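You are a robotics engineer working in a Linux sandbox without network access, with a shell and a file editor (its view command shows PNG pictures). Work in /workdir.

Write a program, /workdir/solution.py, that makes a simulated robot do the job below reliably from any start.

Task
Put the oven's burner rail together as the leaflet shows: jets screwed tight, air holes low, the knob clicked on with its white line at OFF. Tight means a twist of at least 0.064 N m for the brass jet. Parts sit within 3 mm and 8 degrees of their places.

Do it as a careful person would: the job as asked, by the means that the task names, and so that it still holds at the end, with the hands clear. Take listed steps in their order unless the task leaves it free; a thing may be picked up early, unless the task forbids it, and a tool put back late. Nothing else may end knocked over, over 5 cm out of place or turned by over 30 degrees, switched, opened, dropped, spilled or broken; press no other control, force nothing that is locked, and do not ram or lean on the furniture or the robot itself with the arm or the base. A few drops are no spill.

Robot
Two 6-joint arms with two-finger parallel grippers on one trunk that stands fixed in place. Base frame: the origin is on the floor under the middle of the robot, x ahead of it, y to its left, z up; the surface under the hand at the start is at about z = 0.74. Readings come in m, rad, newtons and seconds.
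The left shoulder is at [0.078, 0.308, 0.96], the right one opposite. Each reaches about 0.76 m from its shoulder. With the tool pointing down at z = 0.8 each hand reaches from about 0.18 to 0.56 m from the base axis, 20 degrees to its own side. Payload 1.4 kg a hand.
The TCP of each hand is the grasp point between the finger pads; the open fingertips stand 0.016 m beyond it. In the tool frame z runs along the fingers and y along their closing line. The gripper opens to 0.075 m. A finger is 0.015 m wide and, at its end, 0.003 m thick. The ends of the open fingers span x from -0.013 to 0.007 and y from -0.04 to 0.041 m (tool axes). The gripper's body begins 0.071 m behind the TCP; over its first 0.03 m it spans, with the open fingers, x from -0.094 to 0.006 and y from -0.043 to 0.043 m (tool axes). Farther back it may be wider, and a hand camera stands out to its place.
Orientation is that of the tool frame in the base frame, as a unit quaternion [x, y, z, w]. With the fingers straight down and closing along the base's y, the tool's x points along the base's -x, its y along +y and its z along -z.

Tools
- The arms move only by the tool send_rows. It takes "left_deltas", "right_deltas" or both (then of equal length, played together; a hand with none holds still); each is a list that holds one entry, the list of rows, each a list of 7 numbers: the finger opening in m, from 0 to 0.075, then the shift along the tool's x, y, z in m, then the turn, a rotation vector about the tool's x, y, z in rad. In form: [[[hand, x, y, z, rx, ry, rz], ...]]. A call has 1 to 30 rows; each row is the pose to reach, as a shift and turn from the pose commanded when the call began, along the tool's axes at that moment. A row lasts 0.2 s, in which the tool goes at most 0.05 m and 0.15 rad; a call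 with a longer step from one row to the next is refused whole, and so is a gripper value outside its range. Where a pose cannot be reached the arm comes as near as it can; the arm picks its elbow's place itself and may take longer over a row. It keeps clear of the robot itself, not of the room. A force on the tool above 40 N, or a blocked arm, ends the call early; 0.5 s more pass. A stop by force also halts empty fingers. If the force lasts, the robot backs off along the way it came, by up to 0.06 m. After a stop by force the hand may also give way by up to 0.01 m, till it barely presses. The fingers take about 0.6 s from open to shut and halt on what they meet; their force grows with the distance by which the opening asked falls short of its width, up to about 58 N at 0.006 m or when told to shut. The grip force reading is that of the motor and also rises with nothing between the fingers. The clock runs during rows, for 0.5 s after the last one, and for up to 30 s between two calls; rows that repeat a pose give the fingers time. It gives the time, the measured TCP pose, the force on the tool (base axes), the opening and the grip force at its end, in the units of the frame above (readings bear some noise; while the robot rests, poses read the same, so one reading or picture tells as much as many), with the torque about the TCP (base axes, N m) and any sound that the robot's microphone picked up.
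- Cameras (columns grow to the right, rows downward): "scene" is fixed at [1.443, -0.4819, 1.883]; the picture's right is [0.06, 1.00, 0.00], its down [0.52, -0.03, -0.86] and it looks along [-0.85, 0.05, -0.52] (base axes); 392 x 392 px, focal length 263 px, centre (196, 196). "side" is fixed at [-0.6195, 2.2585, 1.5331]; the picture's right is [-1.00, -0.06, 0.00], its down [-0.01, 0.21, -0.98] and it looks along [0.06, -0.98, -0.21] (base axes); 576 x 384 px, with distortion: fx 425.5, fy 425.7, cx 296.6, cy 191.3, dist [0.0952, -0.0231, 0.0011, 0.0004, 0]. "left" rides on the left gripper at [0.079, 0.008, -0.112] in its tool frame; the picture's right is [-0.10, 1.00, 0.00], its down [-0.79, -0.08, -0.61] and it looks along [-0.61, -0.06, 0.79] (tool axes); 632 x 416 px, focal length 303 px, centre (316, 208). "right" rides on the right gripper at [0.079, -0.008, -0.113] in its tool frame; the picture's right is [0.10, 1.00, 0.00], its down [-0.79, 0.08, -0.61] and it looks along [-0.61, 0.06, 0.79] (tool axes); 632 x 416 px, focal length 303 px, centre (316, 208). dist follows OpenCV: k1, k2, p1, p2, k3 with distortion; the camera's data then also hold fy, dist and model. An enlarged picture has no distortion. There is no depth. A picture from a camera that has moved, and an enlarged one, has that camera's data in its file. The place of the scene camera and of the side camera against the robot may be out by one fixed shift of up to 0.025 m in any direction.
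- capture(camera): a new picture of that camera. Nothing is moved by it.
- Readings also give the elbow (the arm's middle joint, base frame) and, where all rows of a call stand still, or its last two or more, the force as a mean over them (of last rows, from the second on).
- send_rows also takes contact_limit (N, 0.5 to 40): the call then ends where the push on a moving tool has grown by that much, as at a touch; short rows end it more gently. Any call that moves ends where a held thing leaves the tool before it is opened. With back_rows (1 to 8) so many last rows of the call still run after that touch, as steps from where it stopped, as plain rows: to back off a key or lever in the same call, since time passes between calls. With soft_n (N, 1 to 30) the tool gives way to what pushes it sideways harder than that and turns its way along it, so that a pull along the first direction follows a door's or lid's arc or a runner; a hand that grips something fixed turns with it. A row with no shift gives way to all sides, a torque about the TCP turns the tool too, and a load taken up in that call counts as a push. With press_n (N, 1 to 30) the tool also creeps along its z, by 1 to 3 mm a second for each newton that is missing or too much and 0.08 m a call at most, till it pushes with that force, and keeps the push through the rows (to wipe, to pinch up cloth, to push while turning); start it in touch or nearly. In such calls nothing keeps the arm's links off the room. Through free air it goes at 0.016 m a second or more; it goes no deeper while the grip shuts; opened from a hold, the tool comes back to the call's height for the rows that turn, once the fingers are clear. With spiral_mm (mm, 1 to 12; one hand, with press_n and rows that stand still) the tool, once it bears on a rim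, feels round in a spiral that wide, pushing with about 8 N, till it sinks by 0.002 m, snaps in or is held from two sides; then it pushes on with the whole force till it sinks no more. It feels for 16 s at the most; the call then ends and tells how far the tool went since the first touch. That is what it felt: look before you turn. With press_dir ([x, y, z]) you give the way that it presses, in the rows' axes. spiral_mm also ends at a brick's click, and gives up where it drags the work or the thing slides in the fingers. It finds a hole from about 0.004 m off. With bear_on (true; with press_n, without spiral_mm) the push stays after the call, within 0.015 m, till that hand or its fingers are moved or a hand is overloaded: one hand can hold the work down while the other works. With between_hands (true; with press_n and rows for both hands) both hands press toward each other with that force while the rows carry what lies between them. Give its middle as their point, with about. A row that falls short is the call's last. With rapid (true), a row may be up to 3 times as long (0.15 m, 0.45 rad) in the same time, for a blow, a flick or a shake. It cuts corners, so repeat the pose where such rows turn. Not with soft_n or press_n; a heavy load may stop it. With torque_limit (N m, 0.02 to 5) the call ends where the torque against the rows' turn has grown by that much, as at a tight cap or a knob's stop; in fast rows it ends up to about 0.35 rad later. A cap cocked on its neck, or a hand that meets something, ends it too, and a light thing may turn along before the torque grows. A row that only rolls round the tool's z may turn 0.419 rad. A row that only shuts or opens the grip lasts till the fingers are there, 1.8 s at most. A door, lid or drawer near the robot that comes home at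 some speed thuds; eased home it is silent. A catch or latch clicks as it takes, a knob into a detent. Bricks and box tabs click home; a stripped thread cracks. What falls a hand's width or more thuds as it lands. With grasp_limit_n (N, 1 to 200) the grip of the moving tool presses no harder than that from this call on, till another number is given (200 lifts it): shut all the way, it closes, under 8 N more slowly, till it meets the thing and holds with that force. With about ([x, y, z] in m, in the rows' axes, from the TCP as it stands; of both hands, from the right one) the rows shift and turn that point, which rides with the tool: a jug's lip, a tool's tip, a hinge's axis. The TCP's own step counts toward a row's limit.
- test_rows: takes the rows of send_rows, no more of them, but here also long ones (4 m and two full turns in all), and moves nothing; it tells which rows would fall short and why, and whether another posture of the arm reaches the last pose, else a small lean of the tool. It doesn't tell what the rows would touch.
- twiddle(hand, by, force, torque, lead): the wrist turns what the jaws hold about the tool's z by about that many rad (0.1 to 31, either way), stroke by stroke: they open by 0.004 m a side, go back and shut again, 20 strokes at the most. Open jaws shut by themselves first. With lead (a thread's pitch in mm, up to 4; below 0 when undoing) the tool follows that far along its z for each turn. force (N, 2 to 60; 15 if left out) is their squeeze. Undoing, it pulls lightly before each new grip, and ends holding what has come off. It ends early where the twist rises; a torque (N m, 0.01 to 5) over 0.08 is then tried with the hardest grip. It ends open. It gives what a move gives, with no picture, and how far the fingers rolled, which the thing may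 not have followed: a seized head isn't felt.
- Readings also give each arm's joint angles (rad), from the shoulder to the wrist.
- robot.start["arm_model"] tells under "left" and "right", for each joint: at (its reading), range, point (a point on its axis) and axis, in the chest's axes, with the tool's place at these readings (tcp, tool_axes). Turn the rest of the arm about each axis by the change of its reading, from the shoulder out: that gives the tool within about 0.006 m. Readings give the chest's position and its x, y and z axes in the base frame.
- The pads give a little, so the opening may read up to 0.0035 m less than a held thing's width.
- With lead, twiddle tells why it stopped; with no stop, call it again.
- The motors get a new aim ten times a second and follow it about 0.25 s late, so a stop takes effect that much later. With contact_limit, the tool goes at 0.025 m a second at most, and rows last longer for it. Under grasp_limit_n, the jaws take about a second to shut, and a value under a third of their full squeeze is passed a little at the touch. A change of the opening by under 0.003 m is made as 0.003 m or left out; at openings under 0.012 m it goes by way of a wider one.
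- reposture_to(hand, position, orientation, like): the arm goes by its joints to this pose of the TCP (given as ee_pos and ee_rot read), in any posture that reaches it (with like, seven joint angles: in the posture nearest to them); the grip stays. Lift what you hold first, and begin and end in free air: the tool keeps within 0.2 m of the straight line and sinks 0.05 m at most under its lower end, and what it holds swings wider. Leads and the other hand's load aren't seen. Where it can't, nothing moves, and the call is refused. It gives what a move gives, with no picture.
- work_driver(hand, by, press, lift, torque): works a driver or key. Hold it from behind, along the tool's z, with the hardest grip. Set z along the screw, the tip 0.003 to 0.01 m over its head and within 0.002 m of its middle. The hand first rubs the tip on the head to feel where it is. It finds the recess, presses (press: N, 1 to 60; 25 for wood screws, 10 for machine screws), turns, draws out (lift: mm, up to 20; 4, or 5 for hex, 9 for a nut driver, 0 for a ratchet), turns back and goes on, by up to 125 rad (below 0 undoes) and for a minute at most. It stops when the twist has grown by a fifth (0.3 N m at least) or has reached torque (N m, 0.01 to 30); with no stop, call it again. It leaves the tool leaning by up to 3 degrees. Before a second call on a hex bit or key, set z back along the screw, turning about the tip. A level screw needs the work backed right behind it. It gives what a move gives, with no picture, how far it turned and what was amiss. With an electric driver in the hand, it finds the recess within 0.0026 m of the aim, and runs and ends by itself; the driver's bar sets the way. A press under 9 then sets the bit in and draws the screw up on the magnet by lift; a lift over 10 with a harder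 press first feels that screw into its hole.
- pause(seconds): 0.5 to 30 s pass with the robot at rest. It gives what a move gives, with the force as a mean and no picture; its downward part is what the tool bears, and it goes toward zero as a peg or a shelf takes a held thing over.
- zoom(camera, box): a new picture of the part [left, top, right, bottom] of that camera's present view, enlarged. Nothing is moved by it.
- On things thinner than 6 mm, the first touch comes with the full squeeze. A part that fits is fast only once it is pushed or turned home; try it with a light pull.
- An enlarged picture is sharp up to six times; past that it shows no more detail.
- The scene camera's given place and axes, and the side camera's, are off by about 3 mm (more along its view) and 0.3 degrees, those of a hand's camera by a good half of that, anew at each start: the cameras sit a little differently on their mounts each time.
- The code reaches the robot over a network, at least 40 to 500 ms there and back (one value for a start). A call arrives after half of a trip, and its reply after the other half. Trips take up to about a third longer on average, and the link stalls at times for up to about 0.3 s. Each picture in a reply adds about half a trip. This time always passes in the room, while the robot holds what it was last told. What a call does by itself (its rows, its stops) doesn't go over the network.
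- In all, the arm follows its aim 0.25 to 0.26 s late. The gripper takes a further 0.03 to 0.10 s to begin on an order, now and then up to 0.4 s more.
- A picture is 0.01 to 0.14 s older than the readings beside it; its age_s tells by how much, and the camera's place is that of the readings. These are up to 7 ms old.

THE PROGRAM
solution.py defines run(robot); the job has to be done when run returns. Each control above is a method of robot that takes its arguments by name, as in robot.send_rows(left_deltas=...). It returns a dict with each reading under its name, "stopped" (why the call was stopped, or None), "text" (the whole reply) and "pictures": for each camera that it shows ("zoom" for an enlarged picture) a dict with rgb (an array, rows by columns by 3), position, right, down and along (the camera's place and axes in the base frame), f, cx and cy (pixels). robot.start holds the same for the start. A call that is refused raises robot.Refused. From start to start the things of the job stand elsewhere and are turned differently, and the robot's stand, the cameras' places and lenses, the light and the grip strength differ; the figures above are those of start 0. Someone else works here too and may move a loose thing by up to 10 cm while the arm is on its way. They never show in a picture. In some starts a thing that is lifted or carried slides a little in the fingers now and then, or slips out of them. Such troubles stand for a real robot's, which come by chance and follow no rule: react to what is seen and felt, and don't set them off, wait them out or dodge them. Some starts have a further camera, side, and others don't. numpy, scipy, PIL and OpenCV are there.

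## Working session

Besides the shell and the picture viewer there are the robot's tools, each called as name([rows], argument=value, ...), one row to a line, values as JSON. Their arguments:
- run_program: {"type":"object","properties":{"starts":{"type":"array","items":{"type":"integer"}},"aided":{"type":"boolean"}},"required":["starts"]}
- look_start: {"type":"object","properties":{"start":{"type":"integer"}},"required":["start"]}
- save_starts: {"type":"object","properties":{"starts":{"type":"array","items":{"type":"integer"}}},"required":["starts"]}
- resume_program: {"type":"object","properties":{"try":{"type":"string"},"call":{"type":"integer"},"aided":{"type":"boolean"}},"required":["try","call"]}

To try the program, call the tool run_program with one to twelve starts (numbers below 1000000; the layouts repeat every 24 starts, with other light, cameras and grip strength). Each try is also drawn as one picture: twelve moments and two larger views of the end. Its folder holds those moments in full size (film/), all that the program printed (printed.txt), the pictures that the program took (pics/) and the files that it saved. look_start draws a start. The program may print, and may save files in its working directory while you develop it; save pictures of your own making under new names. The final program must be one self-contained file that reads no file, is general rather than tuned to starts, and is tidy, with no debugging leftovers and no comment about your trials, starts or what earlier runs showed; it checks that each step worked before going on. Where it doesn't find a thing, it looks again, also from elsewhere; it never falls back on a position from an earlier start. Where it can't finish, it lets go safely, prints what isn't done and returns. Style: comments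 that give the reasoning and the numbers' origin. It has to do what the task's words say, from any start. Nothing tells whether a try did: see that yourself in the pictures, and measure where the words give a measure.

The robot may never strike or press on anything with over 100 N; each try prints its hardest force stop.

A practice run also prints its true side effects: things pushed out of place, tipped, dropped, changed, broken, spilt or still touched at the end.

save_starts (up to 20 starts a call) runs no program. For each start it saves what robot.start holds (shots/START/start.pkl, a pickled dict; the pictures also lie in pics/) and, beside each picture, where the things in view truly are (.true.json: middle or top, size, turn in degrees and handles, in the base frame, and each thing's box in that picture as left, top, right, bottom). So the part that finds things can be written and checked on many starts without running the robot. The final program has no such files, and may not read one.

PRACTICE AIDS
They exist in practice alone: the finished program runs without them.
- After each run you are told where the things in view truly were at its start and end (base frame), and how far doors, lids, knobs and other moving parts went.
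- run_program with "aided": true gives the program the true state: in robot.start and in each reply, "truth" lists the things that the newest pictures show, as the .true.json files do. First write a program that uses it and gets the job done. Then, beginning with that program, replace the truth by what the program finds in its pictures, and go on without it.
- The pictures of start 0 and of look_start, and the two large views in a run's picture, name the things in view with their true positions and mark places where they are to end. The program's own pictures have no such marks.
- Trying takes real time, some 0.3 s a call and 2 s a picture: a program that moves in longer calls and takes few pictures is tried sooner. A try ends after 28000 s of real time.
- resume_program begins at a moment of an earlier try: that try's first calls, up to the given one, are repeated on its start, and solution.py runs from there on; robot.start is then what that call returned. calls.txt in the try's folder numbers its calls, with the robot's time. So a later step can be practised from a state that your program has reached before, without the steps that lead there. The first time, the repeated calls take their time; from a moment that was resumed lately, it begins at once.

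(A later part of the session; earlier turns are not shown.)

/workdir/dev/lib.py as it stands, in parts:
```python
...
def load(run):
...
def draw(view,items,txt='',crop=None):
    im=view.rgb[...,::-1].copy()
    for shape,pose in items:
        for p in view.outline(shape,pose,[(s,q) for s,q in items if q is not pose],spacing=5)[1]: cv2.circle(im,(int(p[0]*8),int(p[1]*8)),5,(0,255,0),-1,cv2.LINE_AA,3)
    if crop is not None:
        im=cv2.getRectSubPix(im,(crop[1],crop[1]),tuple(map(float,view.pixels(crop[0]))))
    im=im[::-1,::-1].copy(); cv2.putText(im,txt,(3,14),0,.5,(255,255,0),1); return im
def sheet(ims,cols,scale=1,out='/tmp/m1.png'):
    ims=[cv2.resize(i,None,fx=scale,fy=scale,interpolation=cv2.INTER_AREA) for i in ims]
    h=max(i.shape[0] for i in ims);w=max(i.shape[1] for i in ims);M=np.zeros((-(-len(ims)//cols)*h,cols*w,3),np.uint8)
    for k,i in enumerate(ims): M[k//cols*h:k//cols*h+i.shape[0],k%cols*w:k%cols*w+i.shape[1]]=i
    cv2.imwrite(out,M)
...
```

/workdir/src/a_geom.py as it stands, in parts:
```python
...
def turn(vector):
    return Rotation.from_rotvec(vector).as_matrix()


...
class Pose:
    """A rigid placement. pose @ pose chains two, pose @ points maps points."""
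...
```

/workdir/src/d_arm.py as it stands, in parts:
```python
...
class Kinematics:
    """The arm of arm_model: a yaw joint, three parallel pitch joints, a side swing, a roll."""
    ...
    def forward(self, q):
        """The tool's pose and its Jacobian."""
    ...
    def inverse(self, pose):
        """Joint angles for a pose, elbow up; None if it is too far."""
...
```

run_program(starts=[14,25,29,35,43])

```text
start 14: the program ran to its end; ended at 77 s after 31 calls; force stops 0; side effects: none; picture: runs/019_start14/film.png
truly, at the start (base frame, m): burner rail middle [0.45, 0.215, 0.763], turned -91.0 degrees; long mixer tube middle [0.397, 0.456, 0.777], turned -22.0 degrees; large burner head middle [0.279, -0.063, 0.753], turned -166.0 degrees; short mixer tube middle [0.34, 0.141, 0.765], turned -93.0 degrees; small burner head middle [0.317, -0.156, 0.753], turned 19.0 degrees; long mixer tube middle [0.225, 0.279, 0.777], turned -70.0 degrees; large burner head middle [0.484, -0.061, 0.753], turned 62.0 degrees; brass jet middle [0.347, 0.393, 0.749], turned -2.0 degrees; brass jet middle [0.302, 0.242, 0.749], turned -7.0 degrees; brass jet middle [0.349, 0.226, 0.749], turned -136.0 degrees; gas knob middle [0.247, 0.137, 0.753], turned -61.0 degrees; leaflet middle [0.651, 0.2, 0.873], turned -88.0 degrees
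truly, at the end (base frame, m): burner rail middle [0.45, 0.215, 0.763], turned -91.0 degrees; long mixer tube middle [0.397, 0.456, 0.777], turned -22.0 degrees; large burner head middle [0.279, -0.063, 0.753], turned -166.0 degrees; short mixer tube middle [0.34, 0.141, 0.765], turned -93.0 degrees; small burner head middle [0.317, -0.156, 0.753], turned 19.0 degrees; long mixer tube middle [0.225, 0.279, 0.777], turned -70.0 degrees; large burner head middle [0.484, -0.061, 0.753], turned 62.0 degrees; brass jet middle [0.347, 0.393, 0.749], turned -2.0 degrees; brass jet middle [0.302, 0.242, 0.749], turned -7.0 degrees; brass jet middle [0.349, 0.226, 0.749], turned -136.0 degrees; gas knob middle [0.247, 0.137, 0.753], turned -61.0 degrees; coal grate middle [0.511, 0.605, 0.751], turned -90.0 degrees; leaflet middle [0.881, 0.44, 0.873], turned 90.0 degrees; leaflet middle [0.651, 0.2, 0.873], turned -88.0 degrees; grill bar middle [0.315, 0.605, 0.75], turned -90.0 degrees; grill bar middle [0.315, 0.655, 0.75], turned -90.0 degrees
[0.33, 0.42, 0.9] play [ 3.6 18.1 14.1  9.9 10.2  6.3] mid [-1.3  1.8  3.5 -2.  -2.8 -3.2]
   dither mean [-0.7  4.5  3.1 -3.   0.5 -1.1 -0.6  0.1 -2. ] sd [0.6 2.2 2.8 1.1 0.8 1.7 0.7 0.4 0.6]
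[0.52, 0.42, 0.9] play [ 5.7 26.4 23.4 17.5 13.5 12.3] mid [ 0.1  1.1  4.3 -1.2 -1.3 -1.2]
   dither mean [ 0.1  4.   4.8 -1.8 -1.2 -0.1 -1.  -0.5 -3.1] sd [1.4 2.3 4.9 3.9 1.3 1.6 0.8 0.6 1.7]
[0.62, 0.5, 0.88] play [ 4.5 24.2 19.1 16.6 12.6  9.2] mid [ 2.   0.7  9.1 -3.3 -0.2  1.4]
   dither mean [ 0.8  3.4  7.5 -2.  -0.6 -0.9 -1.3 -1.  -4.4] sd [1.2 5.8 9.4 3.5 1.5 0.7 1.1 0.7 2. ]

start 25: the program ran to its end; ended at 77 s after 31 calls; force stops 0; side effects: none; picture: runs/019_start25/film.png
truly, at the start (base frame, m): burner rail middle [0.536, 0.1, 0.763], turned -88.0 degrees; long mixer tube middle [0.302, 0.366, 0.777], turned 57.0 degrees; large burner head middle [0.362, -0.05, 0.753], turned 6.0 degrees; short mixer tube middle [0.411, 0.258, 0.765], turned 165.0 degrees; small burner head middle [0.37, 0.039, 0.753], turned -16.0 degrees; long mixer tube middle [0.595, 0.324, 0.777], turned -77.0 degrees; large burner head middle [0.502, -0.123, 0.753], turned 69.0 degrees; brass jet middle [0.391, 0.312, 0.749], turned -109.0 degrees; brass jet middle [0.339, 0.146, 0.749], turned 172.0 degrees; brass jet middle [0.391, 0.174, 0.749], turned -94.0 degrees; gas knob middle [0.391, 0.106, 0.753], turned -103.0 degrees
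truly, at the end (base frame, m): burner rail middle [0.536, 0.1, 0.763], turned -88.0 degrees; long mixer tube middle [0.302, 0.366, 0.777], turned 57.0 degrees; large burner head middle [0.362, -0.05, 0.753], turned 6.0 degrees; short mixer tube middle [0.411, 0.258, 0.765], turned 165.0 degrees; small burner head middle [0.37, 0.039, 0.753], turned -16.0 degrees; long mixer tube middle [0.595, 0.324, 0.777], turned -77.0 degrees; large burner head middle [0.502, -0.123, 0.753], turned 69.0 degrees; brass jet middle [0.391, 0.312, 0.749], turned -109.0 degrees; brass jet middle [0.339, 0.146, 0.749], turned 172.0 degrees; brass jet middle [0.391, 0.174, 0.749], turned -94.0 degrees; gas knob middle [0.391, 0.106, 0.753], turned -103.0 degrees; coal grate middle [0.611, 0.555, 0.751], turned -90.0 degrees; grill bar middle [0.415, 0.555, 0.75], turned -90.0 degrees; grill bar middle [0.415, 0.605, 0.75], turned -90.0 degrees; grill bar middle [0.415, 0.655, 0.75], turned -90.0 degrees; grease cup middle [0.4, 0.75, 0.758], turned -90.0 degrees
[0.33, 0.42, 0.9] play [ 5.9 16.6 13.1 10.4  9.1  7.9] mid [-0.7 -0.5  5.8 -2.7 -2.4  2. ]
   dither mean [-2.2  2.9  3.7 -1.4 -0.1  1.4 -1.2  0.2 -1.6] sd [1.  2.5 3.2 2.2 0.7 2.9 0.6 0.2 0.3]
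[0.52, 0.42, 0.9] play [ 7.  23.7 19.1 17.4 11.5  9.4] mid [-1.2  1.   3.9 -2.9 -0.1 -0.1]
   dither mean [-1.7  2.   3.7  0.5  0.1  0.  -1.4  0.5 -2. ] sd [1.  3.  4.2 4.6 1.  1.3 0.4 0.5 0.9]
[0.62, 0.5, 0.88] play [ 6.  23.3 17.1 15.  12.8  9.1] mid [-0.9  6.6 -8.2  7.6  1.4 -0.5]
   dither mean [-0.5  6.2  0.3  2.   0.2  1.8 -1.1 -0.1 -3.9] sd [0.8 6.5 5.1 2.8 1.3 1.8 0.6 0.8 3.8]

start 29: the program ran to its end; ended at 84 s after 31 calls; force stops 0; side effects: none; picture: runs/019_start29/film.png
truly, at the start (base frame, m): burner rail middle [0.472, 0.124, 0.763], turned -88.0 degrees; long mixer tube middle [0.285, 0.27, 0.777], turned 107.0 degrees; large burner head middle [0.31, -0.149, 0.753], turned 152.0 degrees; short mixer tube middle [0.353, 0.346, 0.765], turned 169.0 degrees; small burner head middle [0.34, -0.066, 0.753], turned -19.0 degrees; long mixer tube middle [0.486, 0.401, 0.777], turned -58.0 degrees; large burner head middle [0.49, -0.087, 0.753], turned 90.0 degrees; brass jet middle [0.3, 0.211, 0.749], turned -157.0 degrees; brass jet middle [0.353, 0.066, 0.749], turned 78.0 degrees; gas knob middle [0.226, -0.093, 0.753], turned -75.0 degrees; leaflet middle [0.666, 0.178, 0.873], turned -91.0 degrees
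truly, at the end (base frame, m): burner rail middle [0.472, 0.124, 0.763], turned -88.0 degrees; long mixer tube middle [0.285, 0.27, 0.777], turned 107.0 degrees; large burner head middle [0.31, -0.149, 0.753], turned 152.0 degrees; short mixer tube middle [0.353, 0.346, 0.765], turned 169.0 degrees; small burner head middle [0.34, -0.066, 0.753], turned -19.0 degrees; long mixer tube middle [0.486, 0.401, 0.777], turned -58.0 degrees; large burner head middle [0.49, -0.087, 0.753], turned 90.0 degrees; brass jet middle [0.3, 0.211, 0.749], turned -157.0 degrees; brass jet middle [0.353, 0.066, 0.749], turned 78.0 degrees; gas knob middle [0.226, -0.093, 0.753], turned -75.0 degrees; coal grate middle [0.511, 0.555, 0.751], turned -90.0 degrees; leaflet middle [0.881, 0.39, 0.873], turned 90.0 degrees; leaflet middle [0.666, 0.178, 0.873], turned -91.0 degrees; grill bar middle [0.315, 0.555, 0.75], turned -90.0 degrees; grill bar middle [0.315, 0.605, 0.75], turned -90.0 degrees; grill bar middle [0.315, 0.655, 0.75], turned -90.0 degrees
[0.33, 0.42, 0.9] play [ 6.5 19.4 17.7  9.8  9.7  9.5] mid [-2.   2.6  2.8 -2.  -1.5 -2.2]
   dither mean [-0.6  4.4  2.9 -3.5 -1.1 -1.8 -0.3 -0.1 -2. ] sd [1.9 1.6 2.7 1.7 0.8 2.7 0.6 0.6 0.2]
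[0.52, 0.42, 0.9] play [ 5.3 21.  13.4  9.9  9.2  9.5] mid [-0.5 -0.1  7.5 -0.5 -1.4 -2.8]
   dither mean [-0.7  3.5  1.9 -0.6 -1.5 -1.6 -0.6  0.  -2.1] sd [0.8 2.5 5.9 2.5 1.3 2.  0.9 0.3 1.1]
[0.62, 0.5, 0.88] play [ 4.7 26.4 18.2 15.   9.3  8.2] mid [ 1.1  0.5  8.4 -2.  -0.2  0.5]
   dither mean [ 0.6  4.8  9.6 -4.8 -1.8 -0.8 -1.3 -1.1 -5.7] sd [0.9 3.5 4.6 4.7 2.2 1.5 0.5 0.5 1.8]

start 35: the program ran to its end; ended at 82 s after 31 calls; force stops 0; side effects: none; picture: runs/019_start35/film.png
truly, at the start (base frame, m): burner rail middle [0.429, 0.154, 0.763], turned -88.0 degrees; long mixer tube middle [0.29, 0.354, 0.777], turned 4.0 degrees; large burner head middle [0.258, 0.023, 0.753], turned 173.0 degrees; short mixer tube middle [0.279, 0.194, 0.765], turned -139.0 degrees; small burner head middle [0.275, -0.088, 0.753], turned -24.0 degrees; long mixer tube middle [0.535, 0.191, 0.777], turned -39.0 degrees; large burner head middle [0.416, -0.074, 0.753], turned -104.0 degrees; brass jet middle [0.292, 0.411, 0.749], turned 71.0 degrees; brass jet middle [0.285, 0.301, 0.749], turned 137.0 degrees; brass jet middle [0.278, 0.146, 0.749], turned -69.0 degrees; gas knob middle [0.308, 0.094, 0.753], turned -80.0 degrees; leaflet middle [0.667, 0.202, 0.873], turned -90.0 degrees; grill bar middle [0.315, 0.605, 0.75], turned -90.0 degrees
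truly, at the end (base frame, m): burner rail middle [0.429, 0.154, 0.763], turned -88.0 degrees; long mixer tube middle [0.29, 0.354, 0.777], turned 4.0 degrees; large burner head middle [0.258, 0.023, 0.753], turned 173.0 degrees; short mixer tube middle [0.279, 0.194, 0.765], turned -139.0 degrees; small burner head middle [0.275, -0.088, 0.753], turned -24.0 degrees; long mixer tube middle [0.535, 0.191, 0.777], turned -39.0 degrees; large burner head middle [0.416, -0.074, 0.753], turned -104.0 degrees; brass jet middle [0.292, 0.411, 0.749], turned 71.0 degrees; brass jet middle [0.285, 0.301, 0.749], turned 137.0 degrees; brass jet middle [0.278, 0.146, 0.749], turned -69.0 degrees; gas knob middle [0.308, 0.094, 0.753], turned -80.0 degrees; coal grate middle [0.511, 0.605, 0.751], turned -90.0 degrees; leaflet middle [0.881, 0.44, 0.873], turned 90.0 degrees; leaflet middle [0.667, 0.202, 0.873], turned -90.0 degrees; grill bar middle [0.315, 0.605, 0.75], turned -90.0 degrees; grill bar middle [0.315, 0.655, 0.75], turned -90.0 degrees
[0.33, 0.42, 0.9] play [ 5.2 16.3 13.7 12.7  8.1  8.1] mid [ 0.1 -0.3  3.8  2.3 -0.6 -1.7]
   dither mean [-1.5  2.7  2.3  1.6  0.8 -1.9 -1.4  0.2 -1.1] sd [2.7 3.3 4.6 3.4 1.  3.2 0.8 0.8 0.6]
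[0.52, 0.42, 0.9] play [ 6.9 24.7 21.  18.2  9.2 10.1] mid [0.2 2.6 1.5 0.3 2.  0. ]
   dither mean [-0.4  7.9  5.4 -0.8  0.2 -1.4 -1.7 -0.2 -5.1] sd [1.  2.5 7.5 7.2 1.4 3.7 0.4 0.4 1.7]
[0.62, 0.5, 0.88] play [ 4.2 24.7 18.  16.1  7.2  9.2] mid [-0.   0.   8.8 -5.5 -0.5 -0.2]
   dither mean [ 0.9  7.4 -3.9  3.8  1.4 -0.5 -0.5 -0.5 -3.3] sd [ 2.1  3.7 20.2  7.3  2.4  1.9  2.9  1.3  5.5]

start 43: the program ran to its end; ended at 78 s after 31 calls; force stops 0; side effects: none; picture: runs/019_start43/film.png
truly, at the start (base frame, m): burner rail middle [0.54, 0.251, 0.763], turned -82.0 degrees; long mixer tube middle [0.402, 0.507, 0.777], turned 33.0 degrees; large burner head middle [0.33, 0.333, 0.753], turned 162.0 degrees; short mixer tube middle [0.583, 0.462, 0.765], turned 56.0 degrees; small burner head middle [0.388, 0.065, 0.753], turned 68.0 degrees; long mixer tube middle [0.426, 0.457, 0.777], turned 158.0 degrees; large burner head middle [0.58, -0.025, 0.753], turned 113.0 degrees; brass jet middle [0.426, 0.278, 0.749], turned 52.0 degrees; brass jet middle [0.34, 0.25, 0.749], turned 126.0 degrees; brass jet middle [0.383, 0.197, 0.749], turned 175.0 degrees; gas knob middle [0.349, 0.152, 0.753], turned 83.0 degrees; grill bar middle [0.415, 0.655, 0.75], turned -90.0 degrees; grill bar middle [0.415, 0.705, 0.75], turned -90.0 degrees; grill bar middle [0.415, 0.755, 0.75], turned -90.0 degrees
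truly, at the end (base frame, m): burner rail middle [0.54, 0.251, 0.763], turned -82.0 degrees; long mixer tube middle [0.402, 0.507, 0.777], turned 33.0 degrees; large burner head middle [0.33, 0.333, 0.753], turned 162.0 degrees; short mixer tube middle [0.583, 0.462, 0.765], turned 56.0 degrees; small burner head middle [0.388, 0.065, 0.753], turned 68.0 degrees; long mixer tube middle [0.426, 0.457, 0.777], turned 158.0 degrees; large burner head middle [0.58, -0.025, 0.753], turned 113.0 degrees; brass jet middle [0.426, 0.278, 0.749], turned 52.0 degrees; brass jet middle [0.34, 0.25, 0.749], turned 126.0 degrees; brass jet middle [0.383, 0.197, 0.749], turned 175.0 degrees; gas knob middle [0.349, 0.152, 0.753], turned 83.0 degrees; coal grate middle [0.611, 0.655, 0.751], turned -90.0 degrees; grill bar middle [0.415, 0.655, 0.75], turned -90.0 degrees; leaflet middle [0.745, 0.226, 0.873], turned -87.0 degrees; grill bar middle [0.415, 0.705, 0.75], turned -90.0 degrees; grill bar middle [0.415, 0.755, 0.75], turned -90.0 degrees
[0.33, 0.42, 0.9] play [ 5.6 17.4 13.4 11.  12.7 10.5] mid [ 0.9 -0.4  4.8  0.   1.1  0.6]
   dither mean [-1.8  2.8  5.3 -1.8 -1.9 -0.2 -1.4 -0.3 -1.9] sd [1.3 3.7 3.2 1.8 1.4 1.  0.5 0.2 0.5]
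[0.52, 0.42, 0.9] play [ 5.3 22.7 18.1 14.9 12.8 10.8] mid [ 0.7 -1.8  8.3 -3.2  2.1  1.5]
   dither mean [-0.4  1.8 11.2 -4.8  0.7  0.7 -1.9 -0.2 -3.8] sd [0.6 2.7 2.6 1.1 1.1 1.5 0.4 0.3 1.3]
[0.62, 0.5, 0.88] play [ 4.3 22.8 14.3 15.2 12.6 10.6] mid [-0.5  1.1  8.1 -1.1 -1.2 -0.4]
   dither mean [ 0.2  2.9  5.3 -2.1  0.8  0.4 -1.  -0.4 -3.4] sd [1.  2.7 2.6 2.3 0.9 1.3 0.5 0.4 1.3]
```

```bash
cd /workdir && cat > dev/v2.py <<'E'
exec(open('dev/lib.py').read())
ims=[]
for run in ('010_start5','010_start17','010_start21'):
    V,T=load('runs/'+run)
    S=[v for t,k,v in V if t and t[0]=='survey']
    print(len(S),[ (v.side,v.hand.p.round(2).tolist()) for v in S])
    ims+=[draw(S[k],[]) for k in ((0,1,3,5) if run[-1]=='5' else (1,3) if run[-1]=='7' else (2,4,6))]
sheet(ims,3,.8)
E
python3 dev/v2.py
```

```text
8 [('left', [0.26, 0.32, 0.96]), ('left', [0.33, 0.32, 0.96]), ('left', [0.4, 0.32, 0.96]), ('left', [0.48, 0.32, 0.96]), ('right', [0.26, -0.08, 0.96]), ('right', [0.33, -0.08, 0.96]), ('right', [0.4, -0.08, 0.96]), ('right', [0.48, -0.08, 0.97])]
8 [('left', [0.26, 0.32, 0.96]), ('left', [0.33, 0.32, 0.96]), ('left', [0.4, 0.32, 0.96]), ('left', [0.48, 0.32, 0.96]), ('right', [0.26, -0.08, 0.96]), ('right', [0.34, -0.08, 0.96]), ('right', [0.41, -0.08, 0.96]), ('right', [0.48, -0.08, 0.96])]
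8 [('left', [0.26, 0.32, 0.96]), ('left', [0.33, 0.32, 0.96]), ('left', [0.4, 0.32, 0.96]), ('left', [0.48, 0.32, 0.96]), ('right', [0.26, -0.08, 0.96]), ('right', [0.34, -0.08, 0.96]), ('right', [0.4, -0.08, 0.96]), ('right', [0.48, -0.08, 0.96])]
```

View /tmp/m1.png

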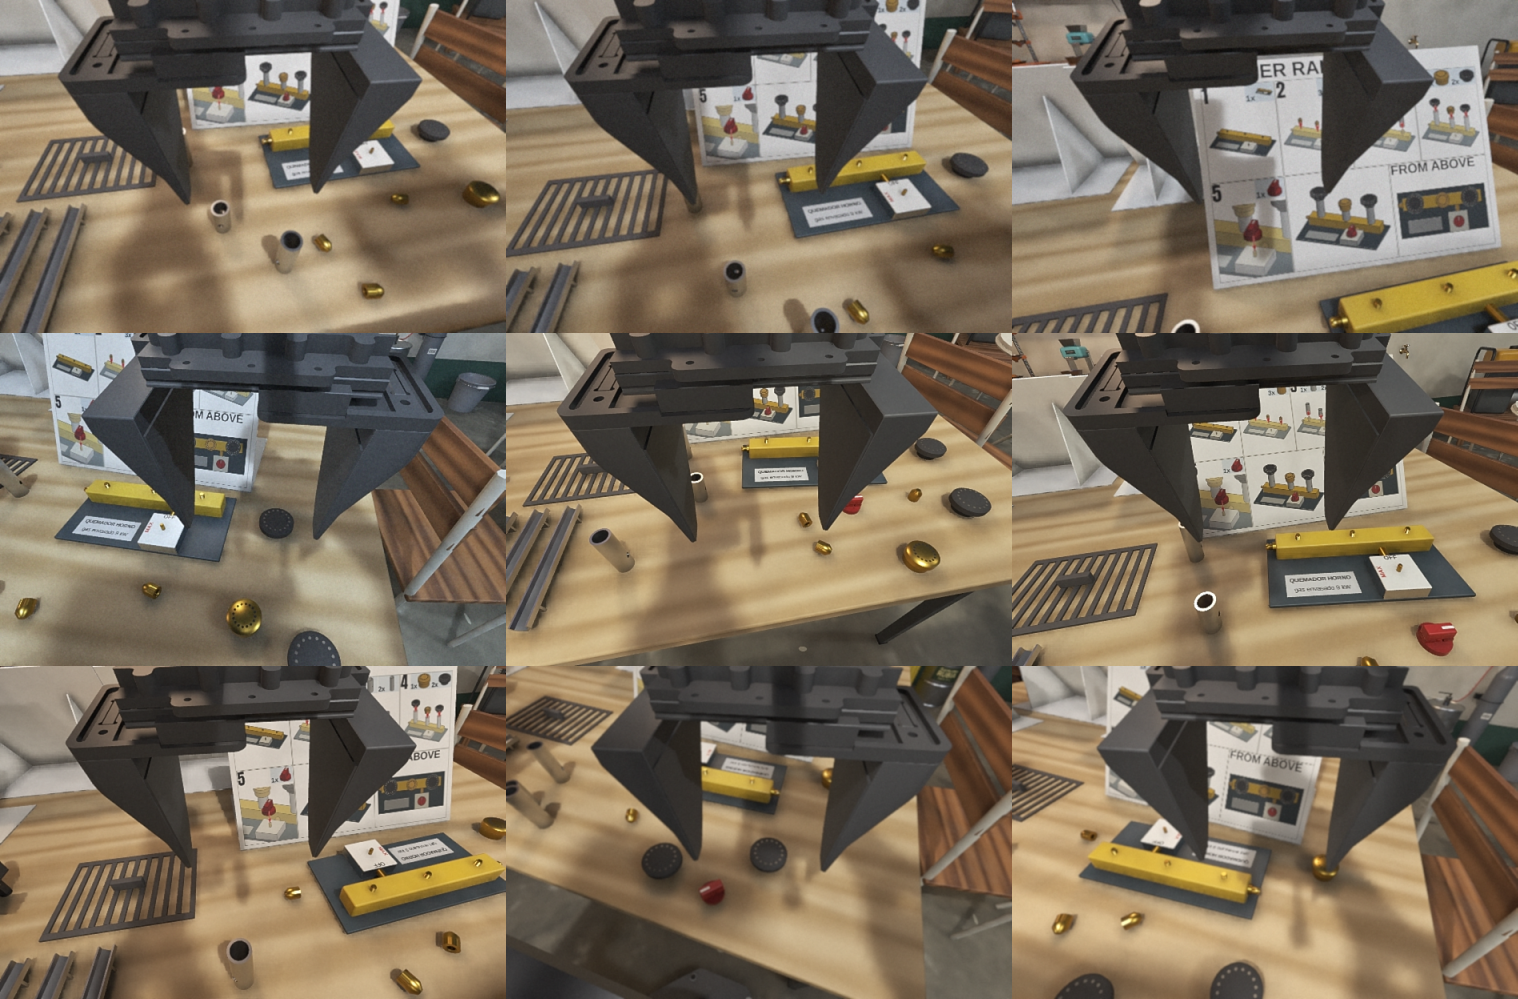

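```bash
cd /workdir && cat > dev/v3.py <<'E'
exec(open('dev/lib.py').read())
ims=[]
for run,ks in (('010_start5',(0,5)),('010_start17',(1,)),('010_start21',(4,))):
    V,T=load('runs/'+run)
    S=[v for t,k,v in V if t and t[0]=='survey']
    for k in ks:
        v=S[k]; L=cv2.GaussianBlur(np.log(v.rgb.astype(np.float32)+8),(0,0),1.0)
        c1=L[...,0]-L[...,1]; c2=L[...,1]-L[...,2]; l=L[...,1]
        m=np.zeros(l.shape,bool); m[60:200,100:530]=1
        t=[np.median(x[m]) for x in (c1,c2,l)]; print(np.round(t,2).tolist())
        f=lambda x,s:cv2.applyColorMap(np.clip(128+x/s*128,0,255).astype(np.uint8),cv2.COLORMAP_JET)[::-1,::-1].copy()
        ims+=[f(c1-t[0],.3),f(c2-t[1],.6),f(l-t[2],1.5)]
sheet(ims,3,.7)
E
python3 dev/v3.py
```

```text
[0.15000000596046448, 0.23000000417232513, 4.840000152587891]
[0.07999999821186066, 0.17000000178813934, 4.78000020980835]
[0.15000000596046448, 0.2800000011920929, 5.079999923706055]
[0.17000000178813934, 0.27000001072883606, 4.699999809265137]
```

View /tmp/m1.png

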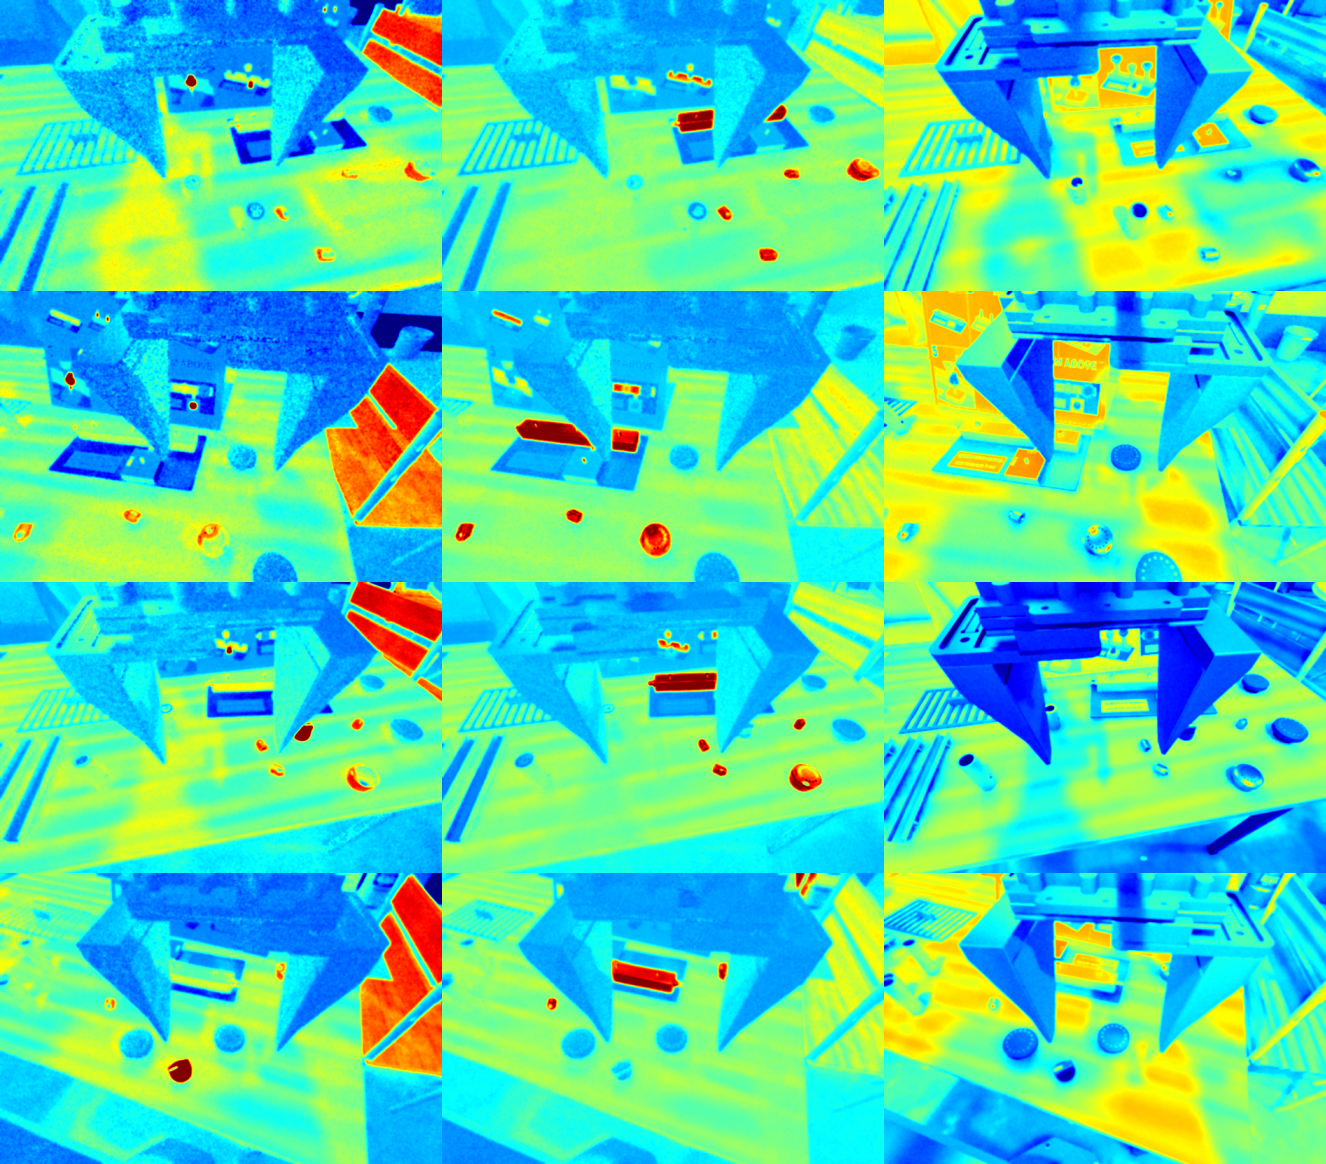

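```bash
cd /workdir && cat > dev/k3.py <<'E'
import pickle,glob,json
for f in sorted(glob.glob('/workdir/src/[a-d]_*.py')): exec(compile(open(f).read(),f,'exec'))
np.set_printoptions(linewidth=200,suppress=True,precision=2)
for run in sorted(glob.glob('runs/019_*')):
    L=pickle.load(open(run+'/log.pkl','rb')); st=L[0][2]; K=Kinematics(st,'left')
    rd=lambda r:Pose(r['left_ee_pos'],Rotation.from_quat(r['left_ee_rot']).as_matrix())
    C=rd(st); X=[];Y=[];G=[]
    for k,kw,r in L[1:]:
        if k!='send_rows' or 'left_deltas' not in kw: continue
        row=kw['left_deltas'][0][-1]; C=C@Pose(row[1:4],turn(row[4:])); 
        q=K.inverse(rd(r)); J=K.forward(q)[1]
        X.append(K.inverse(C)-q); Y.append(J.T@np.r_[r['left_contact_force'],r['left_torque']])
    X=np.array(X).reshape(3,10,6);Y=np.array(Y).reshape(3,10,6)
    dX=np.diff(X[:,1:5],axis=1).reshape(-1,6);dY=np.diff(Y[:,1:5],axis=1).reshape(-1,6)
    print(run,'K',(dX*dY).sum(0)/(dX*dX).sum(0),'fric',np.abs(dY).mean(0)/2, 'mean tau',Y[:,1:5].mean(1)[:,1:4].ravel())
E
python3 dev/k3.py
```

```text
runs/019_start14 K [ -48.67   46.09 -118.    121.56    2.57   -4.77] fric [0.24 1.04 2.41 1.86 0.05 0.05] mean tau [ 0.12  0.06 -0.04  0.37  0.31  0.14  0.18  0.13  0.13]
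runs/019_start25 K [ -37.25   45.97 -144.17  133.74    2.18   -2.54] fric [0.28 0.96 2.46 1.94 0.05 0.04] mean tau [ 0.13  0.02 -0.08  0.04  0.15  0.18  0.27  0.19  0.13]
runs/019_start29 K [ -48.19   50.71 -148.78  164.01    6.12   -2.23] fric [0.26 1.11 2.54 1.94 0.06 0.03] mean tau [0.03 0.05 0.02 0.34 0.27 0.13 0.4  0.48 0.38]
runs/019_start35 K [ -51.4    50.49 -130.16  113.39    6.53   -6.26] fric [0.27 1.11 2.42 1.8  0.06 0.06] mean tau [ 0.03 -0.13 -0.14  0.17  0.07  0.02  0.1  -0.04 -0.02]
runs/019_start43 K [ -46.36   44.21 -145.33  129.6     2.71   -4.27] fric [0.26 0.91 2.31 1.83 0.06 0.05] mean tau [-0.01 -0.13 -0.11  0.24  0.34  0.27  0.39  0.25  0.15]
```

```bash
cd /workdir && cat > dev/v2.py <<'E'
exec(open('dev/lib.py').read())
ims=[]
for run in ('010_start5','010_start17','010_start21'):
    V,T=load('runs/'+run)
    for t,k,v in V:
        if k=='zoom' and t and t[0] not in('survey',) and not any(w in str(t) for w in('jet','rail')):
            ims.append(draw(v,[],str(t[1] if len(t)>1 and isinstance(t[1],str) else t[0])[:12])[:,126:506])
print(len(ims))
sheet(ims[:24],6,.66)
E
python3 dev/v2.py
```

```text
21
```

View /tmp/m1.png

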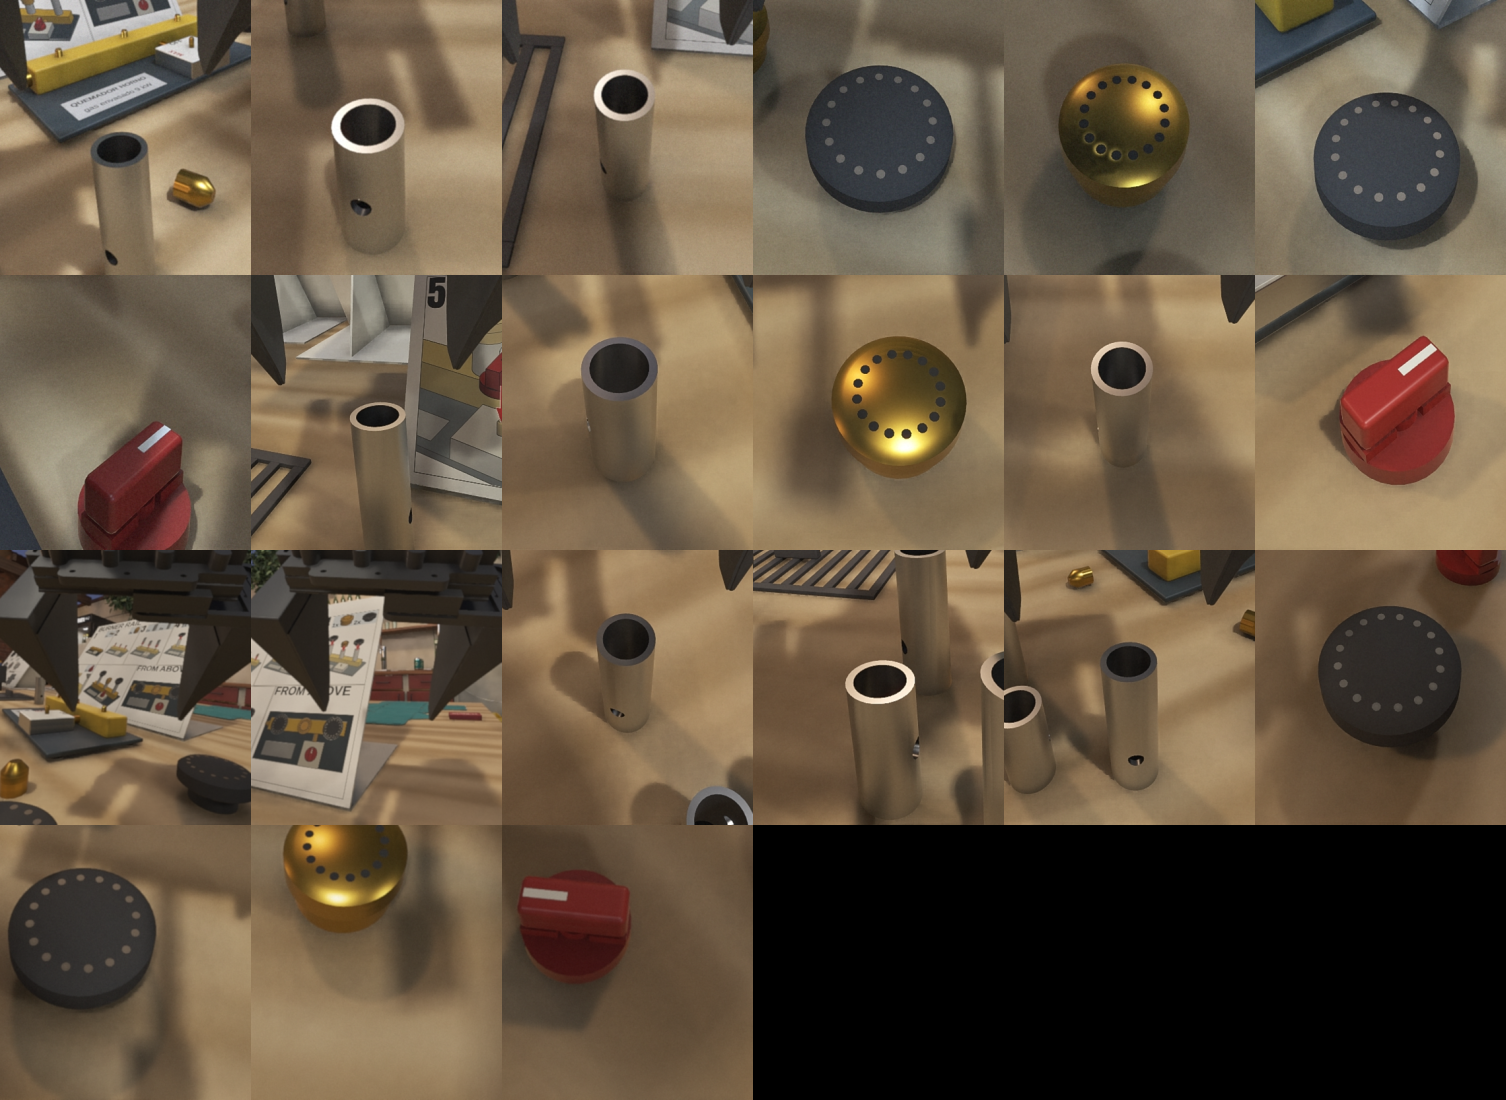

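```bash
cd /workdir && python3 - <<'E'
import pickle,glob,re
seen=set()
for f in glob.glob('runs/*/log.pkl'):
    try: L=pickle.load(open(f,'rb'))
    except Exception as e: continue
    for k,a,r in L:
        if r and 'text' in r:
            for l in r['text'].split('\n'):
                if l and not l.startswith(('left_','right_','chest','time','left joints','right joints')):
                    key=re.sub(r'[-\d.]+','#',l)[:90]
                    if key not in seen: seen.add(key); print(k,r.get('stopped'),'|',l[:330])
E
```

```text
capture None | taken
zoom None | 4.29 times; it has an f, cx and cy of its own
send_rows stopped in row 6 (left hand): the held thing left the tool; the commanded pose is now the measured one | stopped in row 6 (left hand): the held thing left the tool; the commanded pose is now the measured one
send_rows None | heard: thud
twiddle the grip shut on nothing | fingers rolled: 0.611
twiddle the grip shut on nothing | strokes: 1
twiddle the grip shut on nothing | stopped: the grip shut on nothing
twiddle the jaws are shut, and hold nothing | stopped: the jaws are shut, and hold nothing
send_rows None | right hand out of reach, approached as far as the arm can: row 1 (row 1: the arm can't take that pose from this posture; short by 0.01 m and 0.07 rad)
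test_rows None | every row is in reach
test_rows None | left hand would fall short: row 1 (row 1: the arm can't take that pose from this posture; short by 0.018 m and 0.017 rad; no clear posture reaches the last pose from here; it does with the tool turned by [0.192, -0.192, 0.0] rad about the base axes)
test_rows None | left hand would fall short: row 1 (row 1: joint 4 at its end (1 is at the shoulder); short by 0.03 m and 0.017 rad; no clear posture reaches the last pose from here; it does with the tool turned by [0.192, -0.192, 0.0] rad about the base axes)
send_rows None | left hand out of reach, approached as far as the arm can: row 4 (row 4: joint 4 at its end (1 is at the shoulder); short by 0.037 m and 0.035 rad)
send_rows None | right hand out of reach, approached as far as the arm can: row 4 (row 4: the arm would meet the robot's body; short by 0.022 m and 0.052 rad)
twiddle the arm has no room for the strokes | stopped: the arm has no room for the strokes
```

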